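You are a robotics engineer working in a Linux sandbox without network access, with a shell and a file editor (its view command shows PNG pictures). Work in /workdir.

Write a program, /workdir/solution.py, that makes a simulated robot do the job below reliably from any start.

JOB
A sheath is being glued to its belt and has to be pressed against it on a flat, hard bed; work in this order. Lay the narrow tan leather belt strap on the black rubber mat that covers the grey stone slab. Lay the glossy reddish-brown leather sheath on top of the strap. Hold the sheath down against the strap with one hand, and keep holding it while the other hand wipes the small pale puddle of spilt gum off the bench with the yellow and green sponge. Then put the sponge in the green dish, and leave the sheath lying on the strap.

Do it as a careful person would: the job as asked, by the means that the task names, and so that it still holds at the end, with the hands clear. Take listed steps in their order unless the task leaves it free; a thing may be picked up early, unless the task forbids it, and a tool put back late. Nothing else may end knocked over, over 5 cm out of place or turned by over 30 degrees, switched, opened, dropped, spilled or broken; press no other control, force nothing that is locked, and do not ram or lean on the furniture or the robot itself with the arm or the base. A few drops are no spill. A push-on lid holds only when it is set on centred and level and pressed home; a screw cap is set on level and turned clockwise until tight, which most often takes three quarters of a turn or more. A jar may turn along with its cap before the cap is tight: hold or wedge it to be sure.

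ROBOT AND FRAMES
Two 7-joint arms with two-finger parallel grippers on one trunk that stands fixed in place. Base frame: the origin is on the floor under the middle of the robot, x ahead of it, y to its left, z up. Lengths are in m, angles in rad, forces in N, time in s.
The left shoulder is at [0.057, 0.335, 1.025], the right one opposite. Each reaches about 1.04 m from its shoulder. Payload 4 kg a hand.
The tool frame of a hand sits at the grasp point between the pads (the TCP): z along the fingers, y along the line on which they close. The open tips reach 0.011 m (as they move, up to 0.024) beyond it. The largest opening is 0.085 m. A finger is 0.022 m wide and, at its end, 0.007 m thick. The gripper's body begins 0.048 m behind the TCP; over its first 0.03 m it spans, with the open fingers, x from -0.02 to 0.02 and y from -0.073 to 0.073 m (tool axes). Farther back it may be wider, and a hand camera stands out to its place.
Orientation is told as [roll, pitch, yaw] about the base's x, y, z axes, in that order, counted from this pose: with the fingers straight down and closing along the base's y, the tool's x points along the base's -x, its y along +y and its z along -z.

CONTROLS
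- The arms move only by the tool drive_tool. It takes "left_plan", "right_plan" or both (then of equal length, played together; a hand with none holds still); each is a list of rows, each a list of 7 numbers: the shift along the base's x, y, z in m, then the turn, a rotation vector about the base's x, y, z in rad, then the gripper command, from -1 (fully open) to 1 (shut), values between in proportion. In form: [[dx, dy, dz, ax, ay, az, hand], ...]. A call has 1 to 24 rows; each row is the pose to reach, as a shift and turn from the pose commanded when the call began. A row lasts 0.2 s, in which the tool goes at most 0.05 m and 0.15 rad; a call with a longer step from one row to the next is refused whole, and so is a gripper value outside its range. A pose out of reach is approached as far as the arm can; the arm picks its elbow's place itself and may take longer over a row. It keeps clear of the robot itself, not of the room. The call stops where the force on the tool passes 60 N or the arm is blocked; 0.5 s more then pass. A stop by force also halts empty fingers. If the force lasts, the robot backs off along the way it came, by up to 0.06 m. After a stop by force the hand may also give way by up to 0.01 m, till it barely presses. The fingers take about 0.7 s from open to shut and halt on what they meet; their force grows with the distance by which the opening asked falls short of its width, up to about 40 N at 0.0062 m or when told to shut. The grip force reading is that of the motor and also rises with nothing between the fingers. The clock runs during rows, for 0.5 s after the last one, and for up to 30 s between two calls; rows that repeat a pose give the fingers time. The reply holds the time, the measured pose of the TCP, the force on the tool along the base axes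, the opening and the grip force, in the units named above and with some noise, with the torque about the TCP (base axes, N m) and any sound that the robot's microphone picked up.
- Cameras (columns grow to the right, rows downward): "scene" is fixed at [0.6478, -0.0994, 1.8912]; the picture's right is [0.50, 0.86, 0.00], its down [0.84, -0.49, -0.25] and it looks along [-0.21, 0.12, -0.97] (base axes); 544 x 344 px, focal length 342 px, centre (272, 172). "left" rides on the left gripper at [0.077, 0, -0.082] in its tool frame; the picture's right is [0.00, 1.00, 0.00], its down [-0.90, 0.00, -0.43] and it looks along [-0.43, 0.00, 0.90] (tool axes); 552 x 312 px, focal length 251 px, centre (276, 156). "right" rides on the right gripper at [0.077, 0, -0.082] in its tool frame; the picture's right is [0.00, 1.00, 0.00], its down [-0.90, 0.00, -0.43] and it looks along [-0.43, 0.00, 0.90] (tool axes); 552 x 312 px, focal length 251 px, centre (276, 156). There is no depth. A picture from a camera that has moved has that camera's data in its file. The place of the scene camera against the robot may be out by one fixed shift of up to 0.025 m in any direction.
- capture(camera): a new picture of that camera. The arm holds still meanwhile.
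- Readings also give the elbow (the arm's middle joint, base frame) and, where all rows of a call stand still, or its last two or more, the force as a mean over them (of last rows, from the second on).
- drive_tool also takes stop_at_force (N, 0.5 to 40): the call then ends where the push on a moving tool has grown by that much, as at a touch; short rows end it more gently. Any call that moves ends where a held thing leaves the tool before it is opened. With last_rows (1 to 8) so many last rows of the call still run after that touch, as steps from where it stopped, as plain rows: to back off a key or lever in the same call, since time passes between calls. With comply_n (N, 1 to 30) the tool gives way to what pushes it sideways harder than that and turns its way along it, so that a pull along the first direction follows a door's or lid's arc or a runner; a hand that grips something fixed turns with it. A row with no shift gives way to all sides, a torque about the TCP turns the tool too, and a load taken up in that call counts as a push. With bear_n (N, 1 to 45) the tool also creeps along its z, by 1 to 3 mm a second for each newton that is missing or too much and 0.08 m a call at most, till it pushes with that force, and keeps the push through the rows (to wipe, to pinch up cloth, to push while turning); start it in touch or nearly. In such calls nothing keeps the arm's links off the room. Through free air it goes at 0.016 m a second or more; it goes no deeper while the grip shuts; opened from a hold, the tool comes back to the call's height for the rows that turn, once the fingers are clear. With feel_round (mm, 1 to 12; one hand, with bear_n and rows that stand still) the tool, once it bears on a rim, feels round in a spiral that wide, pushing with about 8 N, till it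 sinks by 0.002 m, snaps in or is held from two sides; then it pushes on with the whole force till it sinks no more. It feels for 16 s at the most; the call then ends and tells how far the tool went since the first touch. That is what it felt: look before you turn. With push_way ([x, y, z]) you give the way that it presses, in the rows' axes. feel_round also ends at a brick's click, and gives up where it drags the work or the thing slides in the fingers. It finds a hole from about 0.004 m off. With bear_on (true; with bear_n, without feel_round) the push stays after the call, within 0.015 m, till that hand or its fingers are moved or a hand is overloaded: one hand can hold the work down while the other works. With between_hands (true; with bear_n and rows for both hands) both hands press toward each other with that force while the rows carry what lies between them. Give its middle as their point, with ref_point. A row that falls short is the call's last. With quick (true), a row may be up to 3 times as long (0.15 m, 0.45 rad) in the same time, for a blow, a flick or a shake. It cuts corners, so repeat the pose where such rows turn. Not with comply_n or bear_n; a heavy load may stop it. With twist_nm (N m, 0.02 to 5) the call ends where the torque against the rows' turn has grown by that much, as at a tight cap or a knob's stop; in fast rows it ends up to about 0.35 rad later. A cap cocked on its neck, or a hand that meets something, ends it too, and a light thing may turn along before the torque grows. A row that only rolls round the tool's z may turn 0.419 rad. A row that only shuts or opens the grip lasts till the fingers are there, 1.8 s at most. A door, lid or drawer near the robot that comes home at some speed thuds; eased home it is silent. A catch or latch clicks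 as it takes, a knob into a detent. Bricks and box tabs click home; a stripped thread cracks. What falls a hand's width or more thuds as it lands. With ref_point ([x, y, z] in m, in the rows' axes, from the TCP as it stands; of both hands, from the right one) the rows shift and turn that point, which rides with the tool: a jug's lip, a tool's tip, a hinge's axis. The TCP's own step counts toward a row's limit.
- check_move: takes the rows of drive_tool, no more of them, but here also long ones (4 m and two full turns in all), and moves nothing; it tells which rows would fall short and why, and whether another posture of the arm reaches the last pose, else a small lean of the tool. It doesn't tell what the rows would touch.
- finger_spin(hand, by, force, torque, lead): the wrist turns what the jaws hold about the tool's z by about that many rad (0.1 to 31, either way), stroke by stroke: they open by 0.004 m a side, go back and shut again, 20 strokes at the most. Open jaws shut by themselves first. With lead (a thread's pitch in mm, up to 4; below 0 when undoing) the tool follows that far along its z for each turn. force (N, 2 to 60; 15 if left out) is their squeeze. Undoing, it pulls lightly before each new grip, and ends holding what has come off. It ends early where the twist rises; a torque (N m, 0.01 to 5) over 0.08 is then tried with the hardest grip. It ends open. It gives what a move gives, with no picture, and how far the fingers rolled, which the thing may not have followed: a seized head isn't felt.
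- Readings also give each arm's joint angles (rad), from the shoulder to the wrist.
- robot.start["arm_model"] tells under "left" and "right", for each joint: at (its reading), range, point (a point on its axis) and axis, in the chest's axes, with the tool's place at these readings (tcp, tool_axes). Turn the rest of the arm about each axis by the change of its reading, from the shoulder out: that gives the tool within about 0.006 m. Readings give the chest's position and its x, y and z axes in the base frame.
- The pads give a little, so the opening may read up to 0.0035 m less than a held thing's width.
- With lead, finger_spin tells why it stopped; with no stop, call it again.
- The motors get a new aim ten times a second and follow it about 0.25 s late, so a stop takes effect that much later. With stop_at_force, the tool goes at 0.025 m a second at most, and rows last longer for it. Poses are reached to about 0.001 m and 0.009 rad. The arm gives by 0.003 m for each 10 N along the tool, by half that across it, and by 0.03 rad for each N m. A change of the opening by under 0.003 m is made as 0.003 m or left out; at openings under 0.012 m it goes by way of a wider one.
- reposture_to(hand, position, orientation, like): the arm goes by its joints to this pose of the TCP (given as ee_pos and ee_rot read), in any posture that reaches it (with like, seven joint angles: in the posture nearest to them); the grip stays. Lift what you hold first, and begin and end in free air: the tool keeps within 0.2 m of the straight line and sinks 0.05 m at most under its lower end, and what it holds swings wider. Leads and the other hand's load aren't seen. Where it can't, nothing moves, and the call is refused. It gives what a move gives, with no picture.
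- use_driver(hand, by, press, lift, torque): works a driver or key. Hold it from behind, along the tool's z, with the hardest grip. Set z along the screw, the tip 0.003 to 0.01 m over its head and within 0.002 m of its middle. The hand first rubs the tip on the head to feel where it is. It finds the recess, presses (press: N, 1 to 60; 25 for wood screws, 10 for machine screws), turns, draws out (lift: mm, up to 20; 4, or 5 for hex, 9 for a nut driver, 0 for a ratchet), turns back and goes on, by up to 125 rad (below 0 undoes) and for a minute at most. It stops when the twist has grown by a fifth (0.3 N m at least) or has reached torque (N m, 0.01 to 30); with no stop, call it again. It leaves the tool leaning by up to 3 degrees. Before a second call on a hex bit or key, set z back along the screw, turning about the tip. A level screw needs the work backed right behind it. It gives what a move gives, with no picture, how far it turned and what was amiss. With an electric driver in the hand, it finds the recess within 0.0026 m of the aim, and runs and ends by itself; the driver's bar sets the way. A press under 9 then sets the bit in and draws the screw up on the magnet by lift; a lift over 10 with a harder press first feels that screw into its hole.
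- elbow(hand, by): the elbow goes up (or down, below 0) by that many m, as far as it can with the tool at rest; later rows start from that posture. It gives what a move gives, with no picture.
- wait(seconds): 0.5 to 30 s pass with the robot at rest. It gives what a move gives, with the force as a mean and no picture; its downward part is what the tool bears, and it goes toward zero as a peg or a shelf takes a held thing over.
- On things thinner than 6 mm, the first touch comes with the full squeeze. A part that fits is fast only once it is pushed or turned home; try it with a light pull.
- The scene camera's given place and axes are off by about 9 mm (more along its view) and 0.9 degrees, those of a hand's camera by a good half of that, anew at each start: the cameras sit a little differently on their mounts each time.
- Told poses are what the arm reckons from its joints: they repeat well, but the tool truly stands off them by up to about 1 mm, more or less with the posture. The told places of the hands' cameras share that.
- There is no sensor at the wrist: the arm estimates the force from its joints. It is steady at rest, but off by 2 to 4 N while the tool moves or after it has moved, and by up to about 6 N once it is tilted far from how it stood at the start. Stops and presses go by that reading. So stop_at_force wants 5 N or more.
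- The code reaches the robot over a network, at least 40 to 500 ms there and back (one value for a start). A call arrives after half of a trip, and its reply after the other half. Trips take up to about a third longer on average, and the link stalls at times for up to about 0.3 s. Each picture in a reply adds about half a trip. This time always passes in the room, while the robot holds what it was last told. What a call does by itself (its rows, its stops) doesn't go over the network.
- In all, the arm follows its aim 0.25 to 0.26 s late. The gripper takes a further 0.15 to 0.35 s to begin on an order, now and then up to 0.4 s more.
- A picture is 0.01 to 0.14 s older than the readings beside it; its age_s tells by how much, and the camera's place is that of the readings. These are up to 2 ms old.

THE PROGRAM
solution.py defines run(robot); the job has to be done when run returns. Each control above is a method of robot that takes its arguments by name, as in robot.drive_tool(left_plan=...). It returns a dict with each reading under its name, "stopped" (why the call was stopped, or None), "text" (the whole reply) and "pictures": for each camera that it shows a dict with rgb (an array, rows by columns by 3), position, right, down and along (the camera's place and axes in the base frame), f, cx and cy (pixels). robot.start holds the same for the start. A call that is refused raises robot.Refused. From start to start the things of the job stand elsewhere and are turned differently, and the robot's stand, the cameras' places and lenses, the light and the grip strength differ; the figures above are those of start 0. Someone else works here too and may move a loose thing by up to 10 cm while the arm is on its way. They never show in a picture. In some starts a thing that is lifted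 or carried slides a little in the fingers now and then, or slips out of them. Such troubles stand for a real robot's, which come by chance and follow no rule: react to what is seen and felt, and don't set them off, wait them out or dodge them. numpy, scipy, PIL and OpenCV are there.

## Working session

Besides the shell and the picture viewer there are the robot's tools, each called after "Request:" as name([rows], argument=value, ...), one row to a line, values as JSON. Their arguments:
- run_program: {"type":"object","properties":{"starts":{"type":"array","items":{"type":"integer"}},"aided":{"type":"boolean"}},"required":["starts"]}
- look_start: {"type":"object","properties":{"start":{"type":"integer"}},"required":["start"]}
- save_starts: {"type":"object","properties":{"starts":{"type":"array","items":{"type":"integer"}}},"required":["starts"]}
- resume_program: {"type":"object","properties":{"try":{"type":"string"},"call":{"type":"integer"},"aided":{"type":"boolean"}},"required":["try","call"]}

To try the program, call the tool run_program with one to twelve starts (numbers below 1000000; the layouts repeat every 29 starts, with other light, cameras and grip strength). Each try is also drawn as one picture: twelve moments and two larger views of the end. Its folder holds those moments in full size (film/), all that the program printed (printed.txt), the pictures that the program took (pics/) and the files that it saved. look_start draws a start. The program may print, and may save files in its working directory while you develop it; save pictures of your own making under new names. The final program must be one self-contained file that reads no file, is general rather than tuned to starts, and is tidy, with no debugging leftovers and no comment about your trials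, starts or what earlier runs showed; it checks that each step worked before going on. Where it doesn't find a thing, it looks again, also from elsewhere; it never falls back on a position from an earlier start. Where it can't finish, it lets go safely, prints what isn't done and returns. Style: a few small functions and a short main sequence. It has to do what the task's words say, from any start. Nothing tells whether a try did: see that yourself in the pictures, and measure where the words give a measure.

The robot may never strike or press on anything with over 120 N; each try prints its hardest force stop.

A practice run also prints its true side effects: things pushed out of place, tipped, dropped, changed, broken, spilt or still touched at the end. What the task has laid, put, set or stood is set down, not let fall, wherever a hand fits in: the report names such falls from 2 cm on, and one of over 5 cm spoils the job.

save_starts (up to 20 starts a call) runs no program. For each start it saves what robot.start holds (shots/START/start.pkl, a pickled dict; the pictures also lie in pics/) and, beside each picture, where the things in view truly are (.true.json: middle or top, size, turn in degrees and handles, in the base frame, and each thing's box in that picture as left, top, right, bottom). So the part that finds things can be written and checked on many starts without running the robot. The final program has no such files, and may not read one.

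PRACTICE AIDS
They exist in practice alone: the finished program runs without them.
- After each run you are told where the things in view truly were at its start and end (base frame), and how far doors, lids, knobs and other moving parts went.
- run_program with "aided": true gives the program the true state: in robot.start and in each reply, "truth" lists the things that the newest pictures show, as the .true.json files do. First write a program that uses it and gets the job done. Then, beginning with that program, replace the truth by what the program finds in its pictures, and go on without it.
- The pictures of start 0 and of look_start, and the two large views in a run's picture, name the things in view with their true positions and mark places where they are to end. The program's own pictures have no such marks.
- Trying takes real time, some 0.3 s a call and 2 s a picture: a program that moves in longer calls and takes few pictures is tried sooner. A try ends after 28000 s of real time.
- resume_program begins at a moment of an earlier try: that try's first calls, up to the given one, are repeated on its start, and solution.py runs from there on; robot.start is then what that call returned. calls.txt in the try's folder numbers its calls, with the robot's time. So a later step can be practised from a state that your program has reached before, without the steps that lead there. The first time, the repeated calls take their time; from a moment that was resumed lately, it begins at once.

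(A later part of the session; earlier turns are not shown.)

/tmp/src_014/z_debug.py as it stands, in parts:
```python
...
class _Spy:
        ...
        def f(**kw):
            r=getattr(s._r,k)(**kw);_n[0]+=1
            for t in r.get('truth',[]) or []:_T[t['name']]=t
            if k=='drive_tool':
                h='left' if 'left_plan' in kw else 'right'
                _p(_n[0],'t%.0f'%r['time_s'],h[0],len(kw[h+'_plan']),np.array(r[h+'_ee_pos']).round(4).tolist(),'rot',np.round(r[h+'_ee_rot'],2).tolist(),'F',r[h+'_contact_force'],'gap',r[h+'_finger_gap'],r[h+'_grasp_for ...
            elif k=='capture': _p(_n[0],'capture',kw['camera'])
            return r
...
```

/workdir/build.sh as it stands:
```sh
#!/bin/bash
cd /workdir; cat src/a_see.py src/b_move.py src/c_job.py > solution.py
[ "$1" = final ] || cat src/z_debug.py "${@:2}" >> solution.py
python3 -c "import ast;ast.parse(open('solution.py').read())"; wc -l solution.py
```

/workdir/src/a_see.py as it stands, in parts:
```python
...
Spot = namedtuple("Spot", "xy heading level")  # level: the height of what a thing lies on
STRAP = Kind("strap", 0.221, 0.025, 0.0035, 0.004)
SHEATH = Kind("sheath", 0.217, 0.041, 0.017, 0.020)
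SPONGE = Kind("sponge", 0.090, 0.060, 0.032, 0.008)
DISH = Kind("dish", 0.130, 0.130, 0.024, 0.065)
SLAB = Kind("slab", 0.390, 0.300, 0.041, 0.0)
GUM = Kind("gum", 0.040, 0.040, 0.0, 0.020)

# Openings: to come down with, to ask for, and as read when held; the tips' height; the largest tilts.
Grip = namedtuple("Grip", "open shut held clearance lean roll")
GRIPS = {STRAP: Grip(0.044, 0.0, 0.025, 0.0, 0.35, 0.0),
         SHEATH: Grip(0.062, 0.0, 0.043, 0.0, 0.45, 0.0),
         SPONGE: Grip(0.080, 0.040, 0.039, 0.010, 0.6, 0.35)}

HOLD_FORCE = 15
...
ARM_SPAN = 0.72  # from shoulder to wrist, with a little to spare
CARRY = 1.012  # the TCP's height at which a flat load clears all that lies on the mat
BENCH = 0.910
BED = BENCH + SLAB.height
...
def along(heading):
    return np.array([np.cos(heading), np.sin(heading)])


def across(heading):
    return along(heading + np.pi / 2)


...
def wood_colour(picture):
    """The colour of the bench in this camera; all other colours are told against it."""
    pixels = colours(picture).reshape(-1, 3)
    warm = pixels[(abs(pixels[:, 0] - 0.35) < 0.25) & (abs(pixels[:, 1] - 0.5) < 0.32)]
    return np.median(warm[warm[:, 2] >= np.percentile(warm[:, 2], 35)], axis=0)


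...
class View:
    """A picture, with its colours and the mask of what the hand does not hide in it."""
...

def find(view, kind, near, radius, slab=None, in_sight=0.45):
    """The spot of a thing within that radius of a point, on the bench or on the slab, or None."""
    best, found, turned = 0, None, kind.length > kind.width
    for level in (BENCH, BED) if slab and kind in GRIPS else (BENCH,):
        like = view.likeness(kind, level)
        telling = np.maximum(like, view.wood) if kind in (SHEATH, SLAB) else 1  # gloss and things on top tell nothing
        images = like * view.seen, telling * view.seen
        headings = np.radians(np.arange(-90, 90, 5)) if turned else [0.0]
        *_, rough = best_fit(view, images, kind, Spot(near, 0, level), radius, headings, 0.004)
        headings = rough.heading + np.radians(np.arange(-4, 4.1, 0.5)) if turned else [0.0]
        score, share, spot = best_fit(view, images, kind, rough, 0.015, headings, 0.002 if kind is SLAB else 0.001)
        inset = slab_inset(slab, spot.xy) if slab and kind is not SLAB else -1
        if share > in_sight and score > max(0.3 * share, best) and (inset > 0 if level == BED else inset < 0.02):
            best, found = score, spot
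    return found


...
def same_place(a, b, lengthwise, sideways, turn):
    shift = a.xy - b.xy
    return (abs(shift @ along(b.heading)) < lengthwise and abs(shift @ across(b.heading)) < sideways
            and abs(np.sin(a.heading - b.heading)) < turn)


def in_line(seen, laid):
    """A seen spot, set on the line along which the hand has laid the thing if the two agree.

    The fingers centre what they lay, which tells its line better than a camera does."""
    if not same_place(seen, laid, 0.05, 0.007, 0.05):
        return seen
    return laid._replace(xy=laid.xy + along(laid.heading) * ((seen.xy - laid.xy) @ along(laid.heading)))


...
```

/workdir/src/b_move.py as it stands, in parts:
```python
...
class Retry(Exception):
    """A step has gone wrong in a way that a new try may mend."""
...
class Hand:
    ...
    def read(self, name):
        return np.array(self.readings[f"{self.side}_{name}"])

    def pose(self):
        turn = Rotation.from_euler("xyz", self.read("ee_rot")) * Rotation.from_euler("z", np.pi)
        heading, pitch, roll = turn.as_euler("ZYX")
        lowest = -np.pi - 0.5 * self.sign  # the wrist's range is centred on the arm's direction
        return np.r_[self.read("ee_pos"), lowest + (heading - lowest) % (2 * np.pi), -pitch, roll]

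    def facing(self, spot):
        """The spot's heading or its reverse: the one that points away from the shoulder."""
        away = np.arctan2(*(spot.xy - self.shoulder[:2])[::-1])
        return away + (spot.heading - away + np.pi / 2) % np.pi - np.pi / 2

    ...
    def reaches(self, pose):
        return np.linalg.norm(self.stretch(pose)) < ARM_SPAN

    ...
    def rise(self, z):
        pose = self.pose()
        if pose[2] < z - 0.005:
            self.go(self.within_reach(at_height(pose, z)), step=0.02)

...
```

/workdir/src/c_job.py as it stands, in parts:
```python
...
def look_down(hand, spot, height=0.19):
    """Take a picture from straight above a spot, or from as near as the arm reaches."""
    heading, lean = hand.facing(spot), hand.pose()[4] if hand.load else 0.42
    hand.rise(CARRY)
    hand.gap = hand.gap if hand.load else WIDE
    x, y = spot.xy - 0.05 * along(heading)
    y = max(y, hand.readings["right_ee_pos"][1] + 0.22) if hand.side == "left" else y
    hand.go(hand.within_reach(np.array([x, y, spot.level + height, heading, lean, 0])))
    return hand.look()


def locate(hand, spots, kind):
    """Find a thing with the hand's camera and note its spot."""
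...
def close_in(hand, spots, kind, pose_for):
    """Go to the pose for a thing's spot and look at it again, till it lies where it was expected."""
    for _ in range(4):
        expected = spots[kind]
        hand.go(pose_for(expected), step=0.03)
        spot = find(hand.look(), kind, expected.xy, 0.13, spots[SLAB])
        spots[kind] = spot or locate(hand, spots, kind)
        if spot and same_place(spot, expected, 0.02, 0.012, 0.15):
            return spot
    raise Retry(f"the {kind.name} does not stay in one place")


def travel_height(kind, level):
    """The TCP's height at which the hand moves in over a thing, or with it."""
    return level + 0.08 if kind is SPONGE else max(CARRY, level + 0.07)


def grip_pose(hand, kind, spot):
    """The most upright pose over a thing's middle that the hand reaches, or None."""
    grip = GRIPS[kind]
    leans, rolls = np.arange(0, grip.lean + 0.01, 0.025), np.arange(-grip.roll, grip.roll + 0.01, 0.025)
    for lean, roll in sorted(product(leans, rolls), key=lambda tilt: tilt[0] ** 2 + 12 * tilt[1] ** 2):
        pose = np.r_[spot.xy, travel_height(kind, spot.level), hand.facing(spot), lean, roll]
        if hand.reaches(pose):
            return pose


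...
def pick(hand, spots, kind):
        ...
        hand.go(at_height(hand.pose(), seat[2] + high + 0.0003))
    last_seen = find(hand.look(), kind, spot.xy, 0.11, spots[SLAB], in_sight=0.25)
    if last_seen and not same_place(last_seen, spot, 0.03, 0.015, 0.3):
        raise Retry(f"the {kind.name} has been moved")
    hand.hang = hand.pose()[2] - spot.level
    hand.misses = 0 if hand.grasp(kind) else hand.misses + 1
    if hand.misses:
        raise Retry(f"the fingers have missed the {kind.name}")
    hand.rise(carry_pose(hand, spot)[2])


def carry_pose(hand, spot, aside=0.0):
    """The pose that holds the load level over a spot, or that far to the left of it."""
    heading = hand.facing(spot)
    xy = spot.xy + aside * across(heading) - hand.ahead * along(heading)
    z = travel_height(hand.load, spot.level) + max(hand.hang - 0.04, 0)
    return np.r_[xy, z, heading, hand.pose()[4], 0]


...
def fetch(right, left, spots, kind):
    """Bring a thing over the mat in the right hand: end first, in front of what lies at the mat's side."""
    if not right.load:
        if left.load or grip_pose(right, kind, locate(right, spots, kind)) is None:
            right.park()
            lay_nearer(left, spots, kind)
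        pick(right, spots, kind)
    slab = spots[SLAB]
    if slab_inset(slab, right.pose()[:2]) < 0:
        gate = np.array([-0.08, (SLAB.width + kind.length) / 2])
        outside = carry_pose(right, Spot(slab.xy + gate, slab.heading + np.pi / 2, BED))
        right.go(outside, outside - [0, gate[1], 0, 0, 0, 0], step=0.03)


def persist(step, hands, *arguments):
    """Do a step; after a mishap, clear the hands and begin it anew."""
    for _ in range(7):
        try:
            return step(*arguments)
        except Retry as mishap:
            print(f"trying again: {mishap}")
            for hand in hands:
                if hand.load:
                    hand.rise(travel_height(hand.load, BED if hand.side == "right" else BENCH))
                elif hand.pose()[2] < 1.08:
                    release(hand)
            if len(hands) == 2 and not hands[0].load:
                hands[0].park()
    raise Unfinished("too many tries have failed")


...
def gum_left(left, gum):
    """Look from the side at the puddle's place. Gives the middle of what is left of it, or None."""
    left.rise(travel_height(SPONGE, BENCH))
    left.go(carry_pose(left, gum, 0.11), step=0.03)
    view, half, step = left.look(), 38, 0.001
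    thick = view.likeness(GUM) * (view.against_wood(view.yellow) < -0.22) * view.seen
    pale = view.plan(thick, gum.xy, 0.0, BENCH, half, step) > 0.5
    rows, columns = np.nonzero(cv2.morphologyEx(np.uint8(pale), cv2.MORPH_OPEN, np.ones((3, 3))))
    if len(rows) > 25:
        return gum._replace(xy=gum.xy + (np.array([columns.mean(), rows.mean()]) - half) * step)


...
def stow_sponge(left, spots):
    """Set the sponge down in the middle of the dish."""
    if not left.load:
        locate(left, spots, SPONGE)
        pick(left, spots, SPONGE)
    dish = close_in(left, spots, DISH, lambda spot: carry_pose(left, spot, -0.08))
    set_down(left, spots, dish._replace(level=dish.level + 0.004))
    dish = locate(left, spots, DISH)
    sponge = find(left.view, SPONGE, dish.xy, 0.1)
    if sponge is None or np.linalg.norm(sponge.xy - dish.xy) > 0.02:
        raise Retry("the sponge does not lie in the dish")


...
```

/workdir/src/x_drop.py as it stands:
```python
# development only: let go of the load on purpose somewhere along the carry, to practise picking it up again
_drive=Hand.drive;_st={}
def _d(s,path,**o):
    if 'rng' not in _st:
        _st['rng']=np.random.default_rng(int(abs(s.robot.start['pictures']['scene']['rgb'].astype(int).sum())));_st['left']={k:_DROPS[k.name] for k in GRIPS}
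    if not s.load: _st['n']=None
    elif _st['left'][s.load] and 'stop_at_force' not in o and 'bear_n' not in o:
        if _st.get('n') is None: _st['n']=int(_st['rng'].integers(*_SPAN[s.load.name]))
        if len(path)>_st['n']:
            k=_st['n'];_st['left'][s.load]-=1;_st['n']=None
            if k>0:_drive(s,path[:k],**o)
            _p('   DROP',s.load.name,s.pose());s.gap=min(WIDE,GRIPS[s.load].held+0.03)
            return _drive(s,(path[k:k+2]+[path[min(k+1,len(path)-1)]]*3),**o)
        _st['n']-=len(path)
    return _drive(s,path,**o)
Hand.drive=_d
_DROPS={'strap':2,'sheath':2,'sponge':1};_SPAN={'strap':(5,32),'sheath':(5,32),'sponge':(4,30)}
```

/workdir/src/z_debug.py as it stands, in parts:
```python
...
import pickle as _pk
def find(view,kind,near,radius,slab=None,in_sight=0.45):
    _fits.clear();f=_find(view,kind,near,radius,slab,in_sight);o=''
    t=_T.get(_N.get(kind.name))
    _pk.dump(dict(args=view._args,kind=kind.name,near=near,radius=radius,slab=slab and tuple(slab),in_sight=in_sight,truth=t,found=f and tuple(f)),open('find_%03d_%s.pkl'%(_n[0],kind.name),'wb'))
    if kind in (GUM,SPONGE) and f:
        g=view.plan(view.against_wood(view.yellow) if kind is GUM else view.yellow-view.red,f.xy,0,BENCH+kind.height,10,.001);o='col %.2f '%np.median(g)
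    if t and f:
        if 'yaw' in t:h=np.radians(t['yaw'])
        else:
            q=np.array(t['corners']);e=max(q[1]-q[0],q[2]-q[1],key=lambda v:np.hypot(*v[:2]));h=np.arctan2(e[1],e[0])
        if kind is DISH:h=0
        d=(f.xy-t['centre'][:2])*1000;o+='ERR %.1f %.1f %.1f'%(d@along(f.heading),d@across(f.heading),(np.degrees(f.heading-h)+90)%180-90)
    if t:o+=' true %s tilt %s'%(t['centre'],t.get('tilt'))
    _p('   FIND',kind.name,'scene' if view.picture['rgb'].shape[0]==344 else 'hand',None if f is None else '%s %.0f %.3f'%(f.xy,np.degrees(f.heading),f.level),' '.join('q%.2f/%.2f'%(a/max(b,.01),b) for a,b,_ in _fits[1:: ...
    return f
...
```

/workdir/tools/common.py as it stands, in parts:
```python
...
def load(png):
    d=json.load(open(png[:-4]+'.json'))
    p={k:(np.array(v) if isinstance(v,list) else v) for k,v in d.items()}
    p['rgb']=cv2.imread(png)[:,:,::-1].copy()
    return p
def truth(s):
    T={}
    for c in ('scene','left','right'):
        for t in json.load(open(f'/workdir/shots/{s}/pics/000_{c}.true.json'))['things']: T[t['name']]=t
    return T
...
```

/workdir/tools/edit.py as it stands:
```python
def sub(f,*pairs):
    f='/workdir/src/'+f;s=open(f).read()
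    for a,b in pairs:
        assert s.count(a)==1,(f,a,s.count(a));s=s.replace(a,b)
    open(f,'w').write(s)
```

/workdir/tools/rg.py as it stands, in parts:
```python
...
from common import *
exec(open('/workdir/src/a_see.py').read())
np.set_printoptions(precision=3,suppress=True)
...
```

View /workdir/view/a.png

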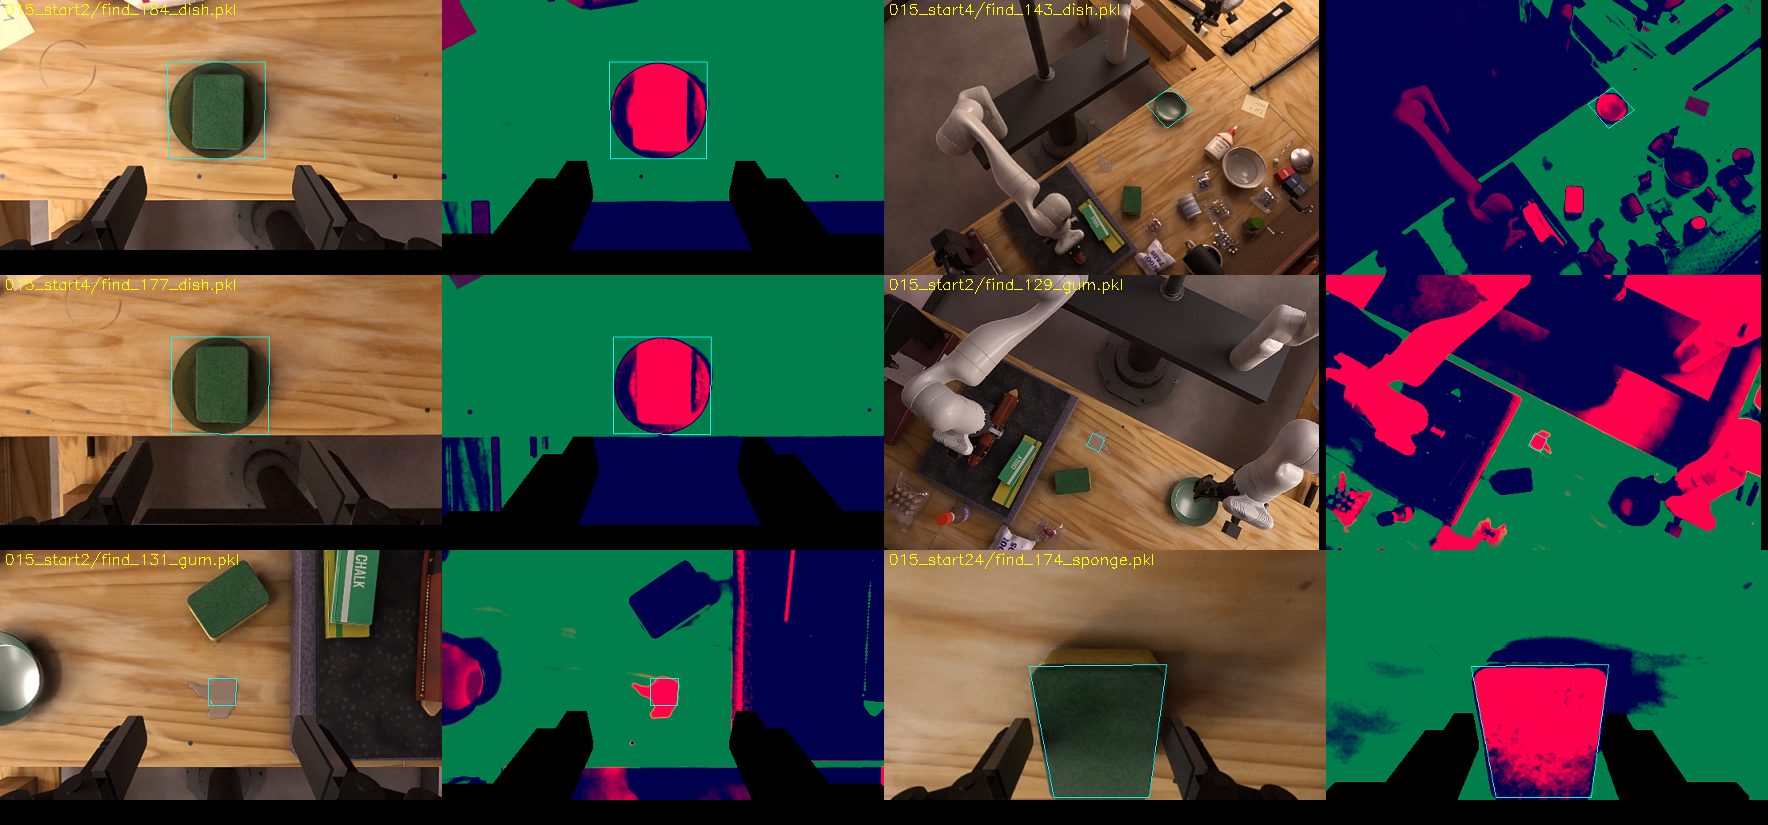

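```bash
cd /workdir && python3 - <<'E'
import sys;sys.path.insert(0,'tools')
from edit import sub
sub('a_see.py',
("""telling = np.maximum(like, view.wood) if kind in (SHEATH, SLAB) else 1  # gloss and things on top tell nothing""",
"""telling = np.maximum(like, view.wood) if kind in (SHEATH, DISH, SLAB) else 1  # gloss or a thing on top tells nothing"""),
("""# Openings: to come down with, to ask for, and as read when held; the tips' height; the largest tilts.
Grip = namedtuple("Grip", "open shut held clearance lean roll")
GRIPS = {STRAP: Grip(0.044, 0.0, 0.025, 0.0, 0.35, 0.0),
         SHEATH: Grip(0.062, 0.0, 0.043, 0.0, 0.45, 0.0),
         SPONGE: Grip(0.080, 0.040, 0.039, 0.010, 0.6, 0.35)}
""","""# The openings to come down with, to ask for, and as read when held; the tips' height over the ground;
# the largest tilts; the height over the bench at which the thing is carried.
Grip = namedtuple("Grip", "open shut held clearance lean roll lift")
GRIPS = {STRAP: Grip(0.044, 0.0, 0.025, 0.0, 0.35, 0.0, 0.066),
         SHEATH: Grip(0.062, 0.0, 0.043, 0.0, 0.45, 0.0, 0.066),
         SPONGE: Grip(0.080, 0.040, 0.039, 0.010, 0.6, 0.35, 0.044)}
"""),
("""CARRY = 1.012  # the TCP's height at which a flat load clears all that lies on the mat
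""","""HOVER = 0.08  # the TCP's height over the ground from which the hand comes down on a thing
"""),
('''def in_line(seen, laid):
    """A seen spot, set on the line along which the hand has laid the thing if the two agree.

    The fingers centre what they lay, which tells its line better than a camera does."""
    if not same_place(seen, laid, 0.05, 0.007, 0.05):
        return seen
    return laid._replace(xy=laid.xy + along(laid.heading) * ((seen.xy - laid.xy) @ along(laid.heading)))
''','''def abreast(spot, xy):
    """The spot, slid along its heading till it is abreast of a point."""
    return spot._replace(xy=spot.xy + along(spot.heading) * ((xy - spot.xy) @ along(spot.heading)))


def in_line(seen, laid):
    """A seen spot, set on the line along which the hand has laid the thing if the two agree.

    The fingers centre what they lay, which tells its line better than a camera does."""
    return abreast(laid, seen.xy) if same_place(seen, laid, 0.05, 0.007, 0.05) else seen
'''))
sub('c_job.py',
("    hand.rise(CARRY)\n","    hand.rise(BED + 0.06)\n"),
("""        spots[kind] = spot or locate(hand, spots, kind)
        if spot and same_place(spot, expected, 0.02, 0.012, 0.15):
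            return spot
""","""        if spot and same_place(spot, expected, 0.025, 0.012, 0.15):
            return abreast(spot, expected.xy)  # from so near, its ends don't both show
        spots[kind] = spot or expected
        locate(hand, spots, kind)
"""),
('''def travel_height(kind, level):
    """The TCP's height at which the hand moves in over a thing, or with it."""
    return level + 0.08 if kind is SPONGE else max(CARRY, level + 0.07)
''','''def carry_height(hand, level=BENCH):
    """The TCP's height at which the load just clears what lies in its way."""
    return hand.hang + max(BENCH + GRIPS[hand.load].lift, level + 0.022)
'''),
("np.r_[spot.xy, travel_height(kind, spot.level), hand.facing(spot), lean, roll]","np.r_[spot.xy, spot.level + HOVER, hand.facing(spot), lean, roll]"),
("hand.rise(carry_pose(hand, spot)[2])","hand.rise(carry_height(hand, spot.level))"),
("""    z = travel_height(hand.load, spot.level) + max(hand.hang - 0.04, 0)
    return np.r_[xy, z, heading, hand.pose()[4], 0]""","""    return np.r_[xy, carry_height(hand, spot.level), heading, hand.pose()[4], 0]"""),
("""hand.rise(travel_height(hand.load, BED if hand.side == "right" else BENCH))""","hand.rise(carry_height(hand))"),
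("left.rise(travel_height(SPONGE, BENCH))","left.rise(carry_height(left))"),
("for _ in range(7):","for _ in range(12):"),
("outside - [0, gate[1], 0, 0, 0, 0]","outside - [0, gate[1] + 0.05, 0, 0, 0, 0]"),
)
E
python3 tools/rg.py runs/01[45]_*/find*dish.pkl | awk '{print $2,$3,$4,$5}' | sort | column -c 200; for g in 0.040 0.046; do sed -i "s/^GUM = Kind.*/GUM = Kind(\"gum\", $g, $g, 0.0, $(python3 -c "print('%.3f'%($g/2))"))/" src/a_see.py; echo $g; python3 tools/rg.py runs/01[45]_*/find*gum.pkl | awk '{printf "%s:%s ",substr($2,1,1),substr($3,2,4)}'; echo; done
```

```text
0.040
s:0.77 h:0.77 s:0.75 h:0.77 s:0.80 h:0.78 s:0.86 h:0.87 s:0.89 h:0.87 s:0.88 h:0.87 s:0.80 h:0.78 s:0.53 h:0.52 s:0.44 h:0.45 s:0.78 h:0.77 s:0.65 h:0.61 s:0.77 h:0.76 
0.046
s:0.74 h:0.74 s:0.78 h:0.73 s:0.75 h:0.72 s:0.77 h:0.74 s:0.79 h:0.75 s:0.78 h:0.73 s:0.73 h:0.74 s:0.66 h:0.65 s:0.56 h:0.56 s:0.76 h:0.73 s:0.57 h:0.58 s:0.74 h:0.73 bash: column: command not found
```

```bash
cd /workdir && python3 - <<'E'
import sys;sys.path.insert(0,'tools')
from edit import sub
sub('c_job.py',
("""        locate(hand, spots, kind)
    raise Retry(f"the {kind.name} does not""","""        if not (spot and hand.load):
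            locate(hand, spots, kind)
    raise Retry(f"the {kind.name} does not"""),
('''    """Take a picture from straight above a spot, or from as near as the arm reaches."""''','''    """Take a picture from above a spot, past the load, or from as near as the arm reaches."""'''),
("    x, y = spot.xy - 0.05 * along(heading)\n","    x, y = spot.xy - 0.05 * along(heading) + (0.1 * across(heading) if hand.load else 0)\n"),
)
E
python3 tools/rg.py runs/01[45]_*/find*dish.pkl | awk '{printf "%s %s %s %s | ",substr($2,1,1),$3,$4,$5}'; cat tools/t8.py; python3 tools/t8.py;  ./build.sh dev src/x_drop.py
```

```text
s q0.99/0.86 20.0 -20.0 | h q1.00/0.95 1.0 1.0 | h q0.99/0.44 NONE  | h q0.99/0.82 0.0 2.0 | s q0.99/0.87 8.0 -40.0 | h q1.00/0.93 4.0 -1.0 | h q0.99/0.45 3.0 -2.0 | h q0.99/0.81 4.0 0.0 | s q0.99/0.82 -13.0 3.0 | h q0.91/0.91 0.0 -2.0 | h q0.92/0.42 NONE  | h q0.93/0.49 2.0 -13.0 | h q0.85/0.80 2.0 -4.0 | s q1.00/0.92 0.0 18.0 | h q0.99/0.94 1.0 0.0 | h q1.00/0.43 NONE  | h q0.98/0.79 1.0 0.0 | s q1.00/0.81 9.0 19.0 | h q1.00/0.94 2.0 2.0 | h q1.00/0.44 NONE  | h q0.99/0.77 2.0 1.0 | s q1.00/0.90 -3.0 -14.0 | h q0.95/0.91 1.0 -2.0 | h q0.99/0.43 NONE  | h q0.94/0.79 1.0 -1.0 | s q0.95/0.74 12.0 0.0 | h q0.98/0.90 1.0 2.0 | h q0.99/0.42 NONE  | h q0.96/0.75 0.0 2.0 | s q0.99/0.87 10.0 -6.0 | h q0.99/0.92 4.0 -2.0 | h q0.97/0.46 5.0 -5.0 | h q0.98/0.75 3.0 0.0 | s q0.98/0.86 47.0 2.0 | h q0.98/0.90 2.0 -1.0 | h q0.98/0.42 NONE  | h q0.97/0.72 1.0 0.0 | s q0.97/0.96 -4.0 -1.0 | h q0.98/0.92 1.0 0.0 | h q0.99/0.43 NONE  | h q0.96/0.78 2.0 0.0 | s q0.92/0.69 -3.0 1.0 | h q0.98/0.92 2.0 -1.0 | h q0.99/0.42 NONE  | h q0.97/0.74 1.0 0.0 | s q0.99/0.85 9.0 39.0 | h q0.97/0.93 2.0 0.0 | h q0.98/0.43 NONE  | h q0.95/0.74 2.0 0.0 | from t4 import *
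slab=Spot(np.array([0.628,-0.23]),0,BENCH)
for n,g,near in (('034_right',.085,[.563,.195]),('036_right',.062,[.559,.179]),('036_right',.062,[.5,.179]),('039_right',.062,[.5,.178]),('031_scene',0,[.55,.05])):
    show(view_of('runs/008_start0',n,g),SHEATH,near,0.13 if g else .55,slab)
for n,g,near in (('057_left',.062,[.6,.254]),('059_left',.062,[.621,.197]),('076_right',.062,[.54,.09]),('095_right',.085,[.61,-.24]),('047_scene',0,[.55,.05])):
    show(view_of('runs/011_start16',n,g),SHEATH,near,0.13 if g else .55,slab)
N={STRAP:'leather strap',SHEATH:'russet sheath',SPONGE:'sponge',DISH:'green dish'}
for s in range(29):
    T=truth(s);p=load(f'shots/{s}/pics/000_scene.png');v=View(p,wood_colour(p),p['position']);o='%2d'%s
    for k in (SHEATH,SPONGE,DISH):
        fits.clear();f=find(v,k,np.array([.55,.05]),.55);a,b,_=fits[1]
        o+=' | %s %s q%.2f'%(k.name,None if f is None else ((f.xy-T[N[k]]['centre'][:2])*1000).round(),a/b)
    print(o)
sheath None q0.00/-0.00 q0.00/-0.00
sheath None q0.00/-0.00 q0.00/-0.00
sheath None q0.00/-0.00 q0.00/-0.00
sheath None q-0.06/0.00 q-0.11/0.00
759 solution.pyTraceback (most recent call last):
  File "/workdir/tools/t8.py", line 4, in <module>
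    show(view_of('runs/008_start0',n,g),SHEATH,near,0.13 if g else .55,slab)
         ~~~~~~~^^^^^^^^^^^^^^^^^^^^^^^
  File "/workdir/tools/t4.py", line 11, in view_of
    if side=='scene': return View(p,wood_colour(p))
                             ~~~~^^^^^^^^^^^^^^^^^^
TypeError: View.__init__() missing 1 required positional argument: 'eye'
```

```bash
cd /workdir && python3 - <<'E'
import sys;sys.path.insert(0,'tools')
from edit import sub
sub('c_job.py',("carry_pose(left, spot, -0.08)","carry_pose(left, spot, -0.1)"))
sub('a_see.py',("slab=None, in_sight=0.45","slab=None, in_sight=0.4"))
sub('z_debug.py',("slab=None,in_sight=0.45","slab=None,in_sight=0.4"))
E
cat > tools/t8.py <<'E'
import sys;sys.argv=['x'];sys.path.insert(0,'/workdir/tools')
exec(open('/workdir/tools/rg.py').read().split("if __name__")[0])
N={STRAP:'leather strap',SHEATH:'russet sheath',SPONGE:'sponge',DISH:'green dish',SLAB:'granite slab'}
def one(s):
    T=truth(s);p=load(f'shots/{s}/pics/000_scene.png');v=View(p,wood_colour(p),p['position']);o='%2d'%s
    c=np.array(T['granite slab']['centre'][:2]);slab=Spot(c,0.,BENCH)
    for k in (SLAB,STRAP,SHEATH,SPONGE,DISH,GUM):
        fits.clear();f=find(v,k,np.array([.55,.05]),.55,None if k is SLAB else slab);a,b,_=fits[1]
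        t=c+[-.115,.252] if k is GUM else T[N[k]]['centre'][:2] if N[k] in T else np.zeros(2)
        o+=' | %s %s q%.2f'%(k.name[:3],None if f is None else '%4d %4d'%tuple((f.xy-t)*1000),a/max(b,.01))
    return o
from multiprocessing import Pool
with Pool(2) as P:print('\n'.join(P.map(one,[int(d) for d in sorted(os.listdir('shots'),key=int)])))
E
sed -i '1s/import sys;/import sys,os;/' tools/t8.py; python3 tools/t8.py;  ./build.sh dev src/x_drop.py
```

```text
759 solution.pymultiprocessing.pool.RemoteTraceback: 
"""
Traceback (most recent call last):
  File "/workdir/tools/t8.py", line 6, in one
    c=np.array(T['granite slab']['centre'][:2]);slab=Spot(c,0.,BENCH)
               ~^^^^^^^^^^^^^^^^
KeyError: 'granite slab'
"""

The above exception was the direct cause of the following exception:

Traceback (most recent call last):
  File "/workdir/tools/t8.py", line 13, in <module>
    with Pool(2) as P:print('\n'.join(P.map(one,[int(d) for d in sorted(os.listdir('shots'),key=int)])))
                                      ~~~~~^^^^^^^^^^^^^^^^^^^^^^^^^^^^^^^^^^^^^^^^^^^^^^^^^^^^^^^^^^^
KeyError: 'granite slab'
```

Request:
run_program(starts=[6,7,8,10,11,12], aided=true)

```text
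start 6: the program ran to its end; ended at 392 s after 220 calls; force stops 0; side effects: none; picture: runs/016_start6/film.png
truly, at the start (base frame, m): leather strap middle [0.559, 0.06, 0.912], turned 180.0 degrees; pounding mat middle [0.622, -0.285, 0.948], turned -179.0 degrees; russet sheath middle [0.56, 0.13, 0.919], turned 180.0 degrees; sponge middle [0.615, -0.037, 0.926]; green dish middle [0.573, 0.439, 0.922], turned -89.0 degrees; pack of chalk middle [0.665, -0.189, 0.963], turned 175.0 degrees; granite slab middle [0.625, -0.28, 0.927], turned 180.0 degrees; pack of tracing film middle [0.685, -0.182, 0.955], turned -178.0 degrees; glue bottle middle [0.711, 0.384, 0.929], turned -171.0 degrees; bag of blue beads middle [0.78, 0.209, 0.93]; bag of red beads middle [0.794, -0.032, 0.926]
truly, at the end (base frame, m): pounding mat middle [0.622, -0.285, 0.948], turned -179.0 degrees; russet sheath middle [0.613, -0.305, 0.964], turned -179.0 degrees; sponge middle [0.573, 0.437, 0.936]; green dish middle [0.573, 0.439, 0.922], turned -89.0 degrees; yellow note middle [0.246, 0.68, 0.92], its own corners [[0.295, 0.71, 0.91], [0.195, 0.707, 0.91], [0.197, 0.649, 0.91], [0.297, 0.652, 0.91]], 87% lying open; granite slab middle [0.625, -0.28, 0.927], turned 180.0 degrees; pack of chalk middle [0.682, -0.208, 0.963], turned -179.0 degrees; pack of tracing film middle [0.694, -0.191, 0.955], turned -175.0 degrees; yellow note middle [0.676, 0.601, 0.911], its own corners [[0.698, 0.656, 0.91], [0.617, 0.613, 0.911], [0.653, 0.546, 0.91], [0.734, 0.589, 0.91]], 100% lying open; glue bottle middle [0.711, 0.384, 0.929], turned -171.0 degrees
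truly, parts that move: press ram slides from 0 (shut) to 23 (open) mm: 0 at the start, 0 to 0 on the way, 0 at the end; rivet box lid turns from 0 (shut) to 140 (open) degrees: -0 at the start, -0 to -0 on the way, -0 at the end
trying again: the strap has slipped from the fingers
trying again: the strap has slipped from the fingers
trying again: the fingers have missed the strap
trying again: the sheath has slipped from the fingers
trying again: the sheath has slipped from the fingers
trying again: the sheath has slipped from the fingers
trying again: the sheath has slipped from the fingers
trying again: the sponge has slipped from the fingers

start 7: the program ran to its end; ended at 321 s after 176 calls; force stops 0; side effects: none; picture: runs/016_start7/film.png
truly, at the start (base frame, m): leather strap middle [0.559, 0.06, 0.912], turned 180.0 degrees; pounding mat middle [0.622, -0.285, 0.948], turned -179.0 degrees; russet sheath middle [0.588, 0.168, 0.919], turned 174.0 degrees; sponge middle [0.668, -0.019, 0.926]; green dish middle [0.53, 0.376, 0.922], turned 24.0 degrees; pack of chalk middle [0.665, -0.189, 0.963], turned 175.0 degrees; granite slab middle [0.625, -0.28, 0.927], turned 180.0 degrees; pack of tracing film middle [0.685, -0.182, 0.955], turned -178.0 degrees; glue bottle middle [0.711, 0.384, 0.929], turned -171.0 degrees
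truly, at the end (base frame, m): pounding mat middle [0.623, -0.285, 0.948], turned -179.0 degrees; russet sheath middle [0.62, -0.301, 0.964], turned -179.0 degrees; sponge middle [0.53, 0.373, 0.936]; green dish middle [0.53, 0.376, 0.922], turned 24.0 degrees; granite slab middle [0.625, -0.28, 0.927], turned 180.0 degrees; pack of chalk middle [0.666, -0.189, 0.963], turned 175.0 degrees; pack of tracing film middle [0.686, -0.182, 0.955], turned -178.0 degrees; yellow note middle [0.676, 0.601, 0.911], its own corners [[0.698, 0.656, 0.91], [0.617, 0.613, 0.911], [0.653, 0.546, 0.91], [0.734, 0.589, 0.91]], 100% lying open; glue bottle middle [0.711, 0.384, 0.929], turned -171.0 degrees
truly, parts that move: press ram slides from 0 (shut) to 23 (open) mm: 0 at the start, 0 to 0 on the way, 0 at the end; lace box lid turns from 0 (shut) to 140 (open) degrees: -0 at the start, -0 to -0 on the way, -0 at the end
trying again: the strap has slipped from the fingers
trying again: the fingers have missed the strap
trying again: the strap has slipped from the fingers
trying again: the sheath has slipped from the fingers
trying again: the sponge has slipped from the fingers

start 8: the program ran to its end; ended at 364 s after 214 calls; force stops 0; side effects: green pack was pushed out of place; leather strap was let fall 2 cm into its place; picture: runs/016_start8/film.png
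truly, at the start (base frame, m): leather strap middle [0.559, 0.01, 0.912], turned 180.0 degrees; pounding mat middle [0.622, -0.335, 0.948], turned -179.0 degrees; russet sheath middle [0.56, 0.08, 0.919], turned 180.0 degrees; sponge middle [0.681, -0.079, 0.926]; green dish middle [0.48, 0.353, 0.922], turned -23.0 degrees; glue bottle middle [0.711, 0.334, 0.929], turned -171.0 degrees; pack of chalk middle [0.665, -0.239, 0.963], turned 175.0 degrees; bag of blue beads middle [0.78, 0.159, 0.93]; pack of tracing film middle [0.685, -0.232, 0.955], turned -178.0 degrees; granite slab middle [0.625, -0.33, 0.927], turned 180.0 degrees; conditioner jar middle [0.817, 0.058, 0.937], turned 166.0 degrees
truly, at the end (base frame, m): pounding mat middle [0.622, -0.335, 0.948], turned -179.0 degrees; russet sheath middle [0.617, -0.352, 0.967], turned -177.0 degrees; sponge middle [0.48, 0.347, 0.936]; green dish middle [0.48, 0.353, 0.922], turned -23.0 degrees; yellow note middle [0.246, 0.63, 0.92], its own corners [[0.295, 0.66, 0.91], [0.195, 0.657, 0.91], [0.197, 0.599, 0.91], [0.297, 0.602, 0.91]], 87% lying open; leg cord middle [0.347, 0.704, 0.912]; granite slab middle [0.625, -0.33, 0.927], turned 180.0 degrees; pack of tracing film middle [0.685, -0.232, 0.955], turned -178.0 degrees; long sheath middle [0.17, 0.685, 0.921], turned -169.0 degrees; pack of chalk middle [0.709, -0.299, 0.955], turned -162.0 degrees; yellow note middle [0.675, 0.551, 0.911], its own corners [[0.698, 0.606, 0.91], [0.617, 0.563, 0.911], [0.653, 0.496, 0.91], [0.734, 0.539, 0.91]], 100% lying open; nylon sheath middle [0.412, 0.847, 0.921], turned -88.0 degrees; press ram middle [0.59, -0.635, 1.123], slid to 0.0 (shut 0.0, open 0.023)
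truly, parts that move: press ram slides from 0 (shut) to 23 (open) mm: 0 at the start, 0 to 0 on the way, 0 at the end
trying again: the strap has slipped from the fingers
trying again: the strap has slipped from the fingers
trying again: the sheath has slipped from the fingers
trying again: the sheath has slipped from the fingers
trying again: the sheath does not lie on the strap
trying again: the sheath has slipped from the fingers
trying again: the sponge has slipped from the fingers

start 10: the program ran to its end; ended at 342 s after 181 calls; force stops 0; side effects: none; picture: runs/016_start10/film.png
truly, at the start (base frame, m): leather strap middle [0.555, 0.063, 0.912], turned -7.0 degrees; pounding mat middle [0.622, -0.285, 0.948], turned -179.0 degrees; russet sheath middle [0.56, 0.13, 0.919], turned 180.0 degrees; sponge middle [0.689, -0.04, 0.926]; green dish middle [0.49, 0.437, 0.922], turned 157.0 degrees; pack of chalk middle [0.665, -0.189, 0.963], turned 175.0 degrees; granite slab middle [0.625, -0.28, 0.927], turned 180.0 degrees; pack of tracing film middle [0.685, -0.182, 0.955], turned -178.0 degrees; glue bottle middle [0.711, 0.384, 0.929], turned -171.0 degrees; bag of blue beads middle [0.78, 0.209, 0.93]; conditioner jar middle [0.817, 0.108, 0.937], turned 166.0 degrees; press ram middle [0.59, -0.585, 1.123], slid to 0.0 (shut 0.0, open 0.023)
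truly, at the end (base frame, m): pounding mat middle [0.623, -0.286, 0.948], turned -179.0 degrees; russet sheath middle [0.625, -0.303, 0.964], turned 179.0 degrees; sponge middle [0.489, 0.434, 0.936]; green dish middle [0.49, 0.437, 0.922], turned 157.0 degrees; yellow note middle [0.246, 0.68, 0.92], its own corners [[0.295, 0.71, 0.91], [0.195, 0.707, 0.91], [0.197, 0.649, 0.91], [0.297, 0.652, 0.91]], 87% lying open; granite slab middle [0.625, -0.28, 0.927], turned 180.0 degrees; pack of chalk middle [0.666, -0.19, 0.963], turned 175.0 degrees; leg cord middle [0.347, 0.754, 0.912]; pack of tracing film middle [0.686, -0.183, 0.955], turned -178.0 degrees; press ram middle [0.59, -0.585, 1.123], slid to 0.0 (shut 0.0, open 0.023); long sheath middle [0.17, 0.735, 0.921], turned -169.0 degrees; yellow note middle [0.676, 0.601, 0.911], its own corners [[0.698, 0.656, 0.91], [0.617, 0.613, 0.911], [0.653, 0.546, 0.91], [0.734, 0.589, 0.91]], 100% lying open; glue bottle middle [0.711, 0.384, 0.929], turned -171.0 degrees
truly, parts that move: press ram slides from 0 (shut) to 23 (open) mm: 0 at the start, 0 to 0 on the way, 0 at the end; press lever turns from 0 (shut) to 26 (open) degrees: -0 at the start, -0 to -0 on the way, -0 at the end
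trying again: the strap has slipped from the fingers
trying again: the strap has slipped from the fingers
trying again: the sheath has slipped from the fingers
trying again: the sheath has slipped from the fingers
trying again: the sponge has slipped from the fingers

start 11: the program ran to its end; ended at 388 s after 199 calls; force stops 0; side effects: none; picture: runs/016_start11/film.png
truly, at the start (base frame, m): leather strap middle [0.549, 0.104, 0.912], turned -4.0 degrees; pounding mat middle [0.622, -0.235, 0.948], turned -179.0 degrees; russet sheath middle [0.552, 0.172, 0.919], turned 3.0 degrees; sponge middle [0.654, -0.025, 0.926]; green dish middle [0.521, 0.43, 0.922], turned 153.0 degrees; pack of chalk middle [0.665, -0.139, 0.963], turned 175.0 degrees; granite slab middle [0.625, -0.23, 0.927], turned 180.0 degrees; pack of tracing film middle [0.685, -0.132, 0.955], turned -178.0 degrees
truly, at the end (base frame, m): pounding mat middle [0.623, -0.235, 0.948], turned -179.0 degrees; russet sheath middle [0.611, -0.247, 0.964], turned 0.0 degrees; sponge middle [0.521, 0.426, 0.936]; green dish middle [0.521, 0.43, 0.922], turned 153.0 degrees; granite slab middle [0.625, -0.23, 0.927], turned 180.0 degrees; press ram middle [0.59, -0.535, 1.123], slid to 0.0 (shut 0.0, open 0.023); pack of chalk middle [0.667, -0.139, 0.963], turned 175.0 degrees; pack of tracing film middle [0.686, -0.132, 0.955], turned -178.0 degrees; leg cord middle [0.347, 0.804, 0.912]; glue bottle middle [0.711, 0.434, 0.929], turned -171.0 degrees; yellow note middle [0.676, 0.651, 0.911], its own corners [[0.698, 0.706, 0.91], [0.617, 0.663, 0.911], [0.653, 0.596, 0.91], [0.734, 0.639, 0.91]], 100% lying open; long sheath middle [0.17, 0.785, 0.921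], turned -169.0 degrees
truly, parts that move: press ram slides from 0 (shut) to 23 (open) mm: 0 at the start, 0 to 0 on the way, 0 at the end; press lever turns from 0 (shut) to 26 (open) degrees: -0 at the start, -0 to -0 on the way, -0 at the end; lace box lid turns from 0 (shut) to 140 (open) degrees: -0 at the start, -0 to -0 on the way, -0 at the end
trying again: the strap has slipped from the fingers
trying again: the strap has slipped from the fingers
trying again: the sheath has slipped from the fingers
trying again: the fingers have missed the sheath
trying again: the fingers have missed the sheath
trying again: the sheath has slipped from the fingers
trying again: the sponge has slipped from the fingers

start 12: the program ran to its end; ended at 332 s after 185 calls; force stops 0; side effects: none; picture: runs/016_start12/film.png
truly, at the start (base frame, m): leather strap middle [0.559, 0.01, 0.912], turned -180.0 degrees; pounding mat middle [0.622, -0.335, 0.948], turned -179.0 degrees; russet sheath middle [0.56, 0.08, 0.919], turned 180.0 degrees; sponge middle [0.677, -0.063, 0.926]; green dish middle [0.459, 0.326, 0.922], turned 86.0 degrees; pack of chalk middle [0.665, -0.239, 0.963], turned 175.0 degrees; pack of tracing film middle [0.685, -0.232, 0.955], turned -178.0 degrees; granite slab middle [0.625, -0.33, 0.927], turned -180.0 degrees; glue bottle middle [0.71, 0.334, 0.929], turned -171.0 degrees; bag of red beads middle [0.794, -0.082, 0.926]; bag of blue beads middle [0.78, 0.159, 0.93]
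truly, at the end (base frame, m): pounding mat middle [0.623, -0.335, 0.948], turned -179.0 degrees; russet sheath middle [0.612, -0.346, 0.964], turned 179.0 degrees; sponge middle [0.461, 0.336, 0.937]; green dish middle [0.46, 0.343, 0.922], turned 83.0 degrees; yellow note middle [0.246, 0.63, 0.92], its own corners [[0.295, 0.66, 0.91], [0.195, 0.657, 0.91], [0.196, 0.599, 0.91], [0.296, 0.602, 0.91]], 87% lying open; granite slab middle [0.625, -0.33, 0.927], turned -180.0 degrees; pack of chalk middle [0.666, -0.239, 0.963], turned 175.0 degrees; pack of tracing film middle [0.686, -0.232, 0.955], turned -178.0 degrees; long sheath middle [0.169, 0.685, 0.921], turned -169.0 degrees; yellow note middle [0.675, 0.551, 0.911], its own corners [[0.698, 0.606, 0.91], [0.617, 0.563, 0.911], [0.652, 0.496, 0.91], [0.734, 0.539, 0.91]], 100% lying open; nylon sheath middle [0.412, 0.847, 0.921], turned -88.0 degrees; glue bottle middle [0.71, 0.334, 0.929], turned -171.0 degrees
trying again: the strap has slipped from the fingers
trying again: the strap has slipped from the fingers
trying again: the sheath has slipped from the fingers
trying again: the sheath has slipped from the fingers
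trying again: the sponge has slipped from the fingers
```

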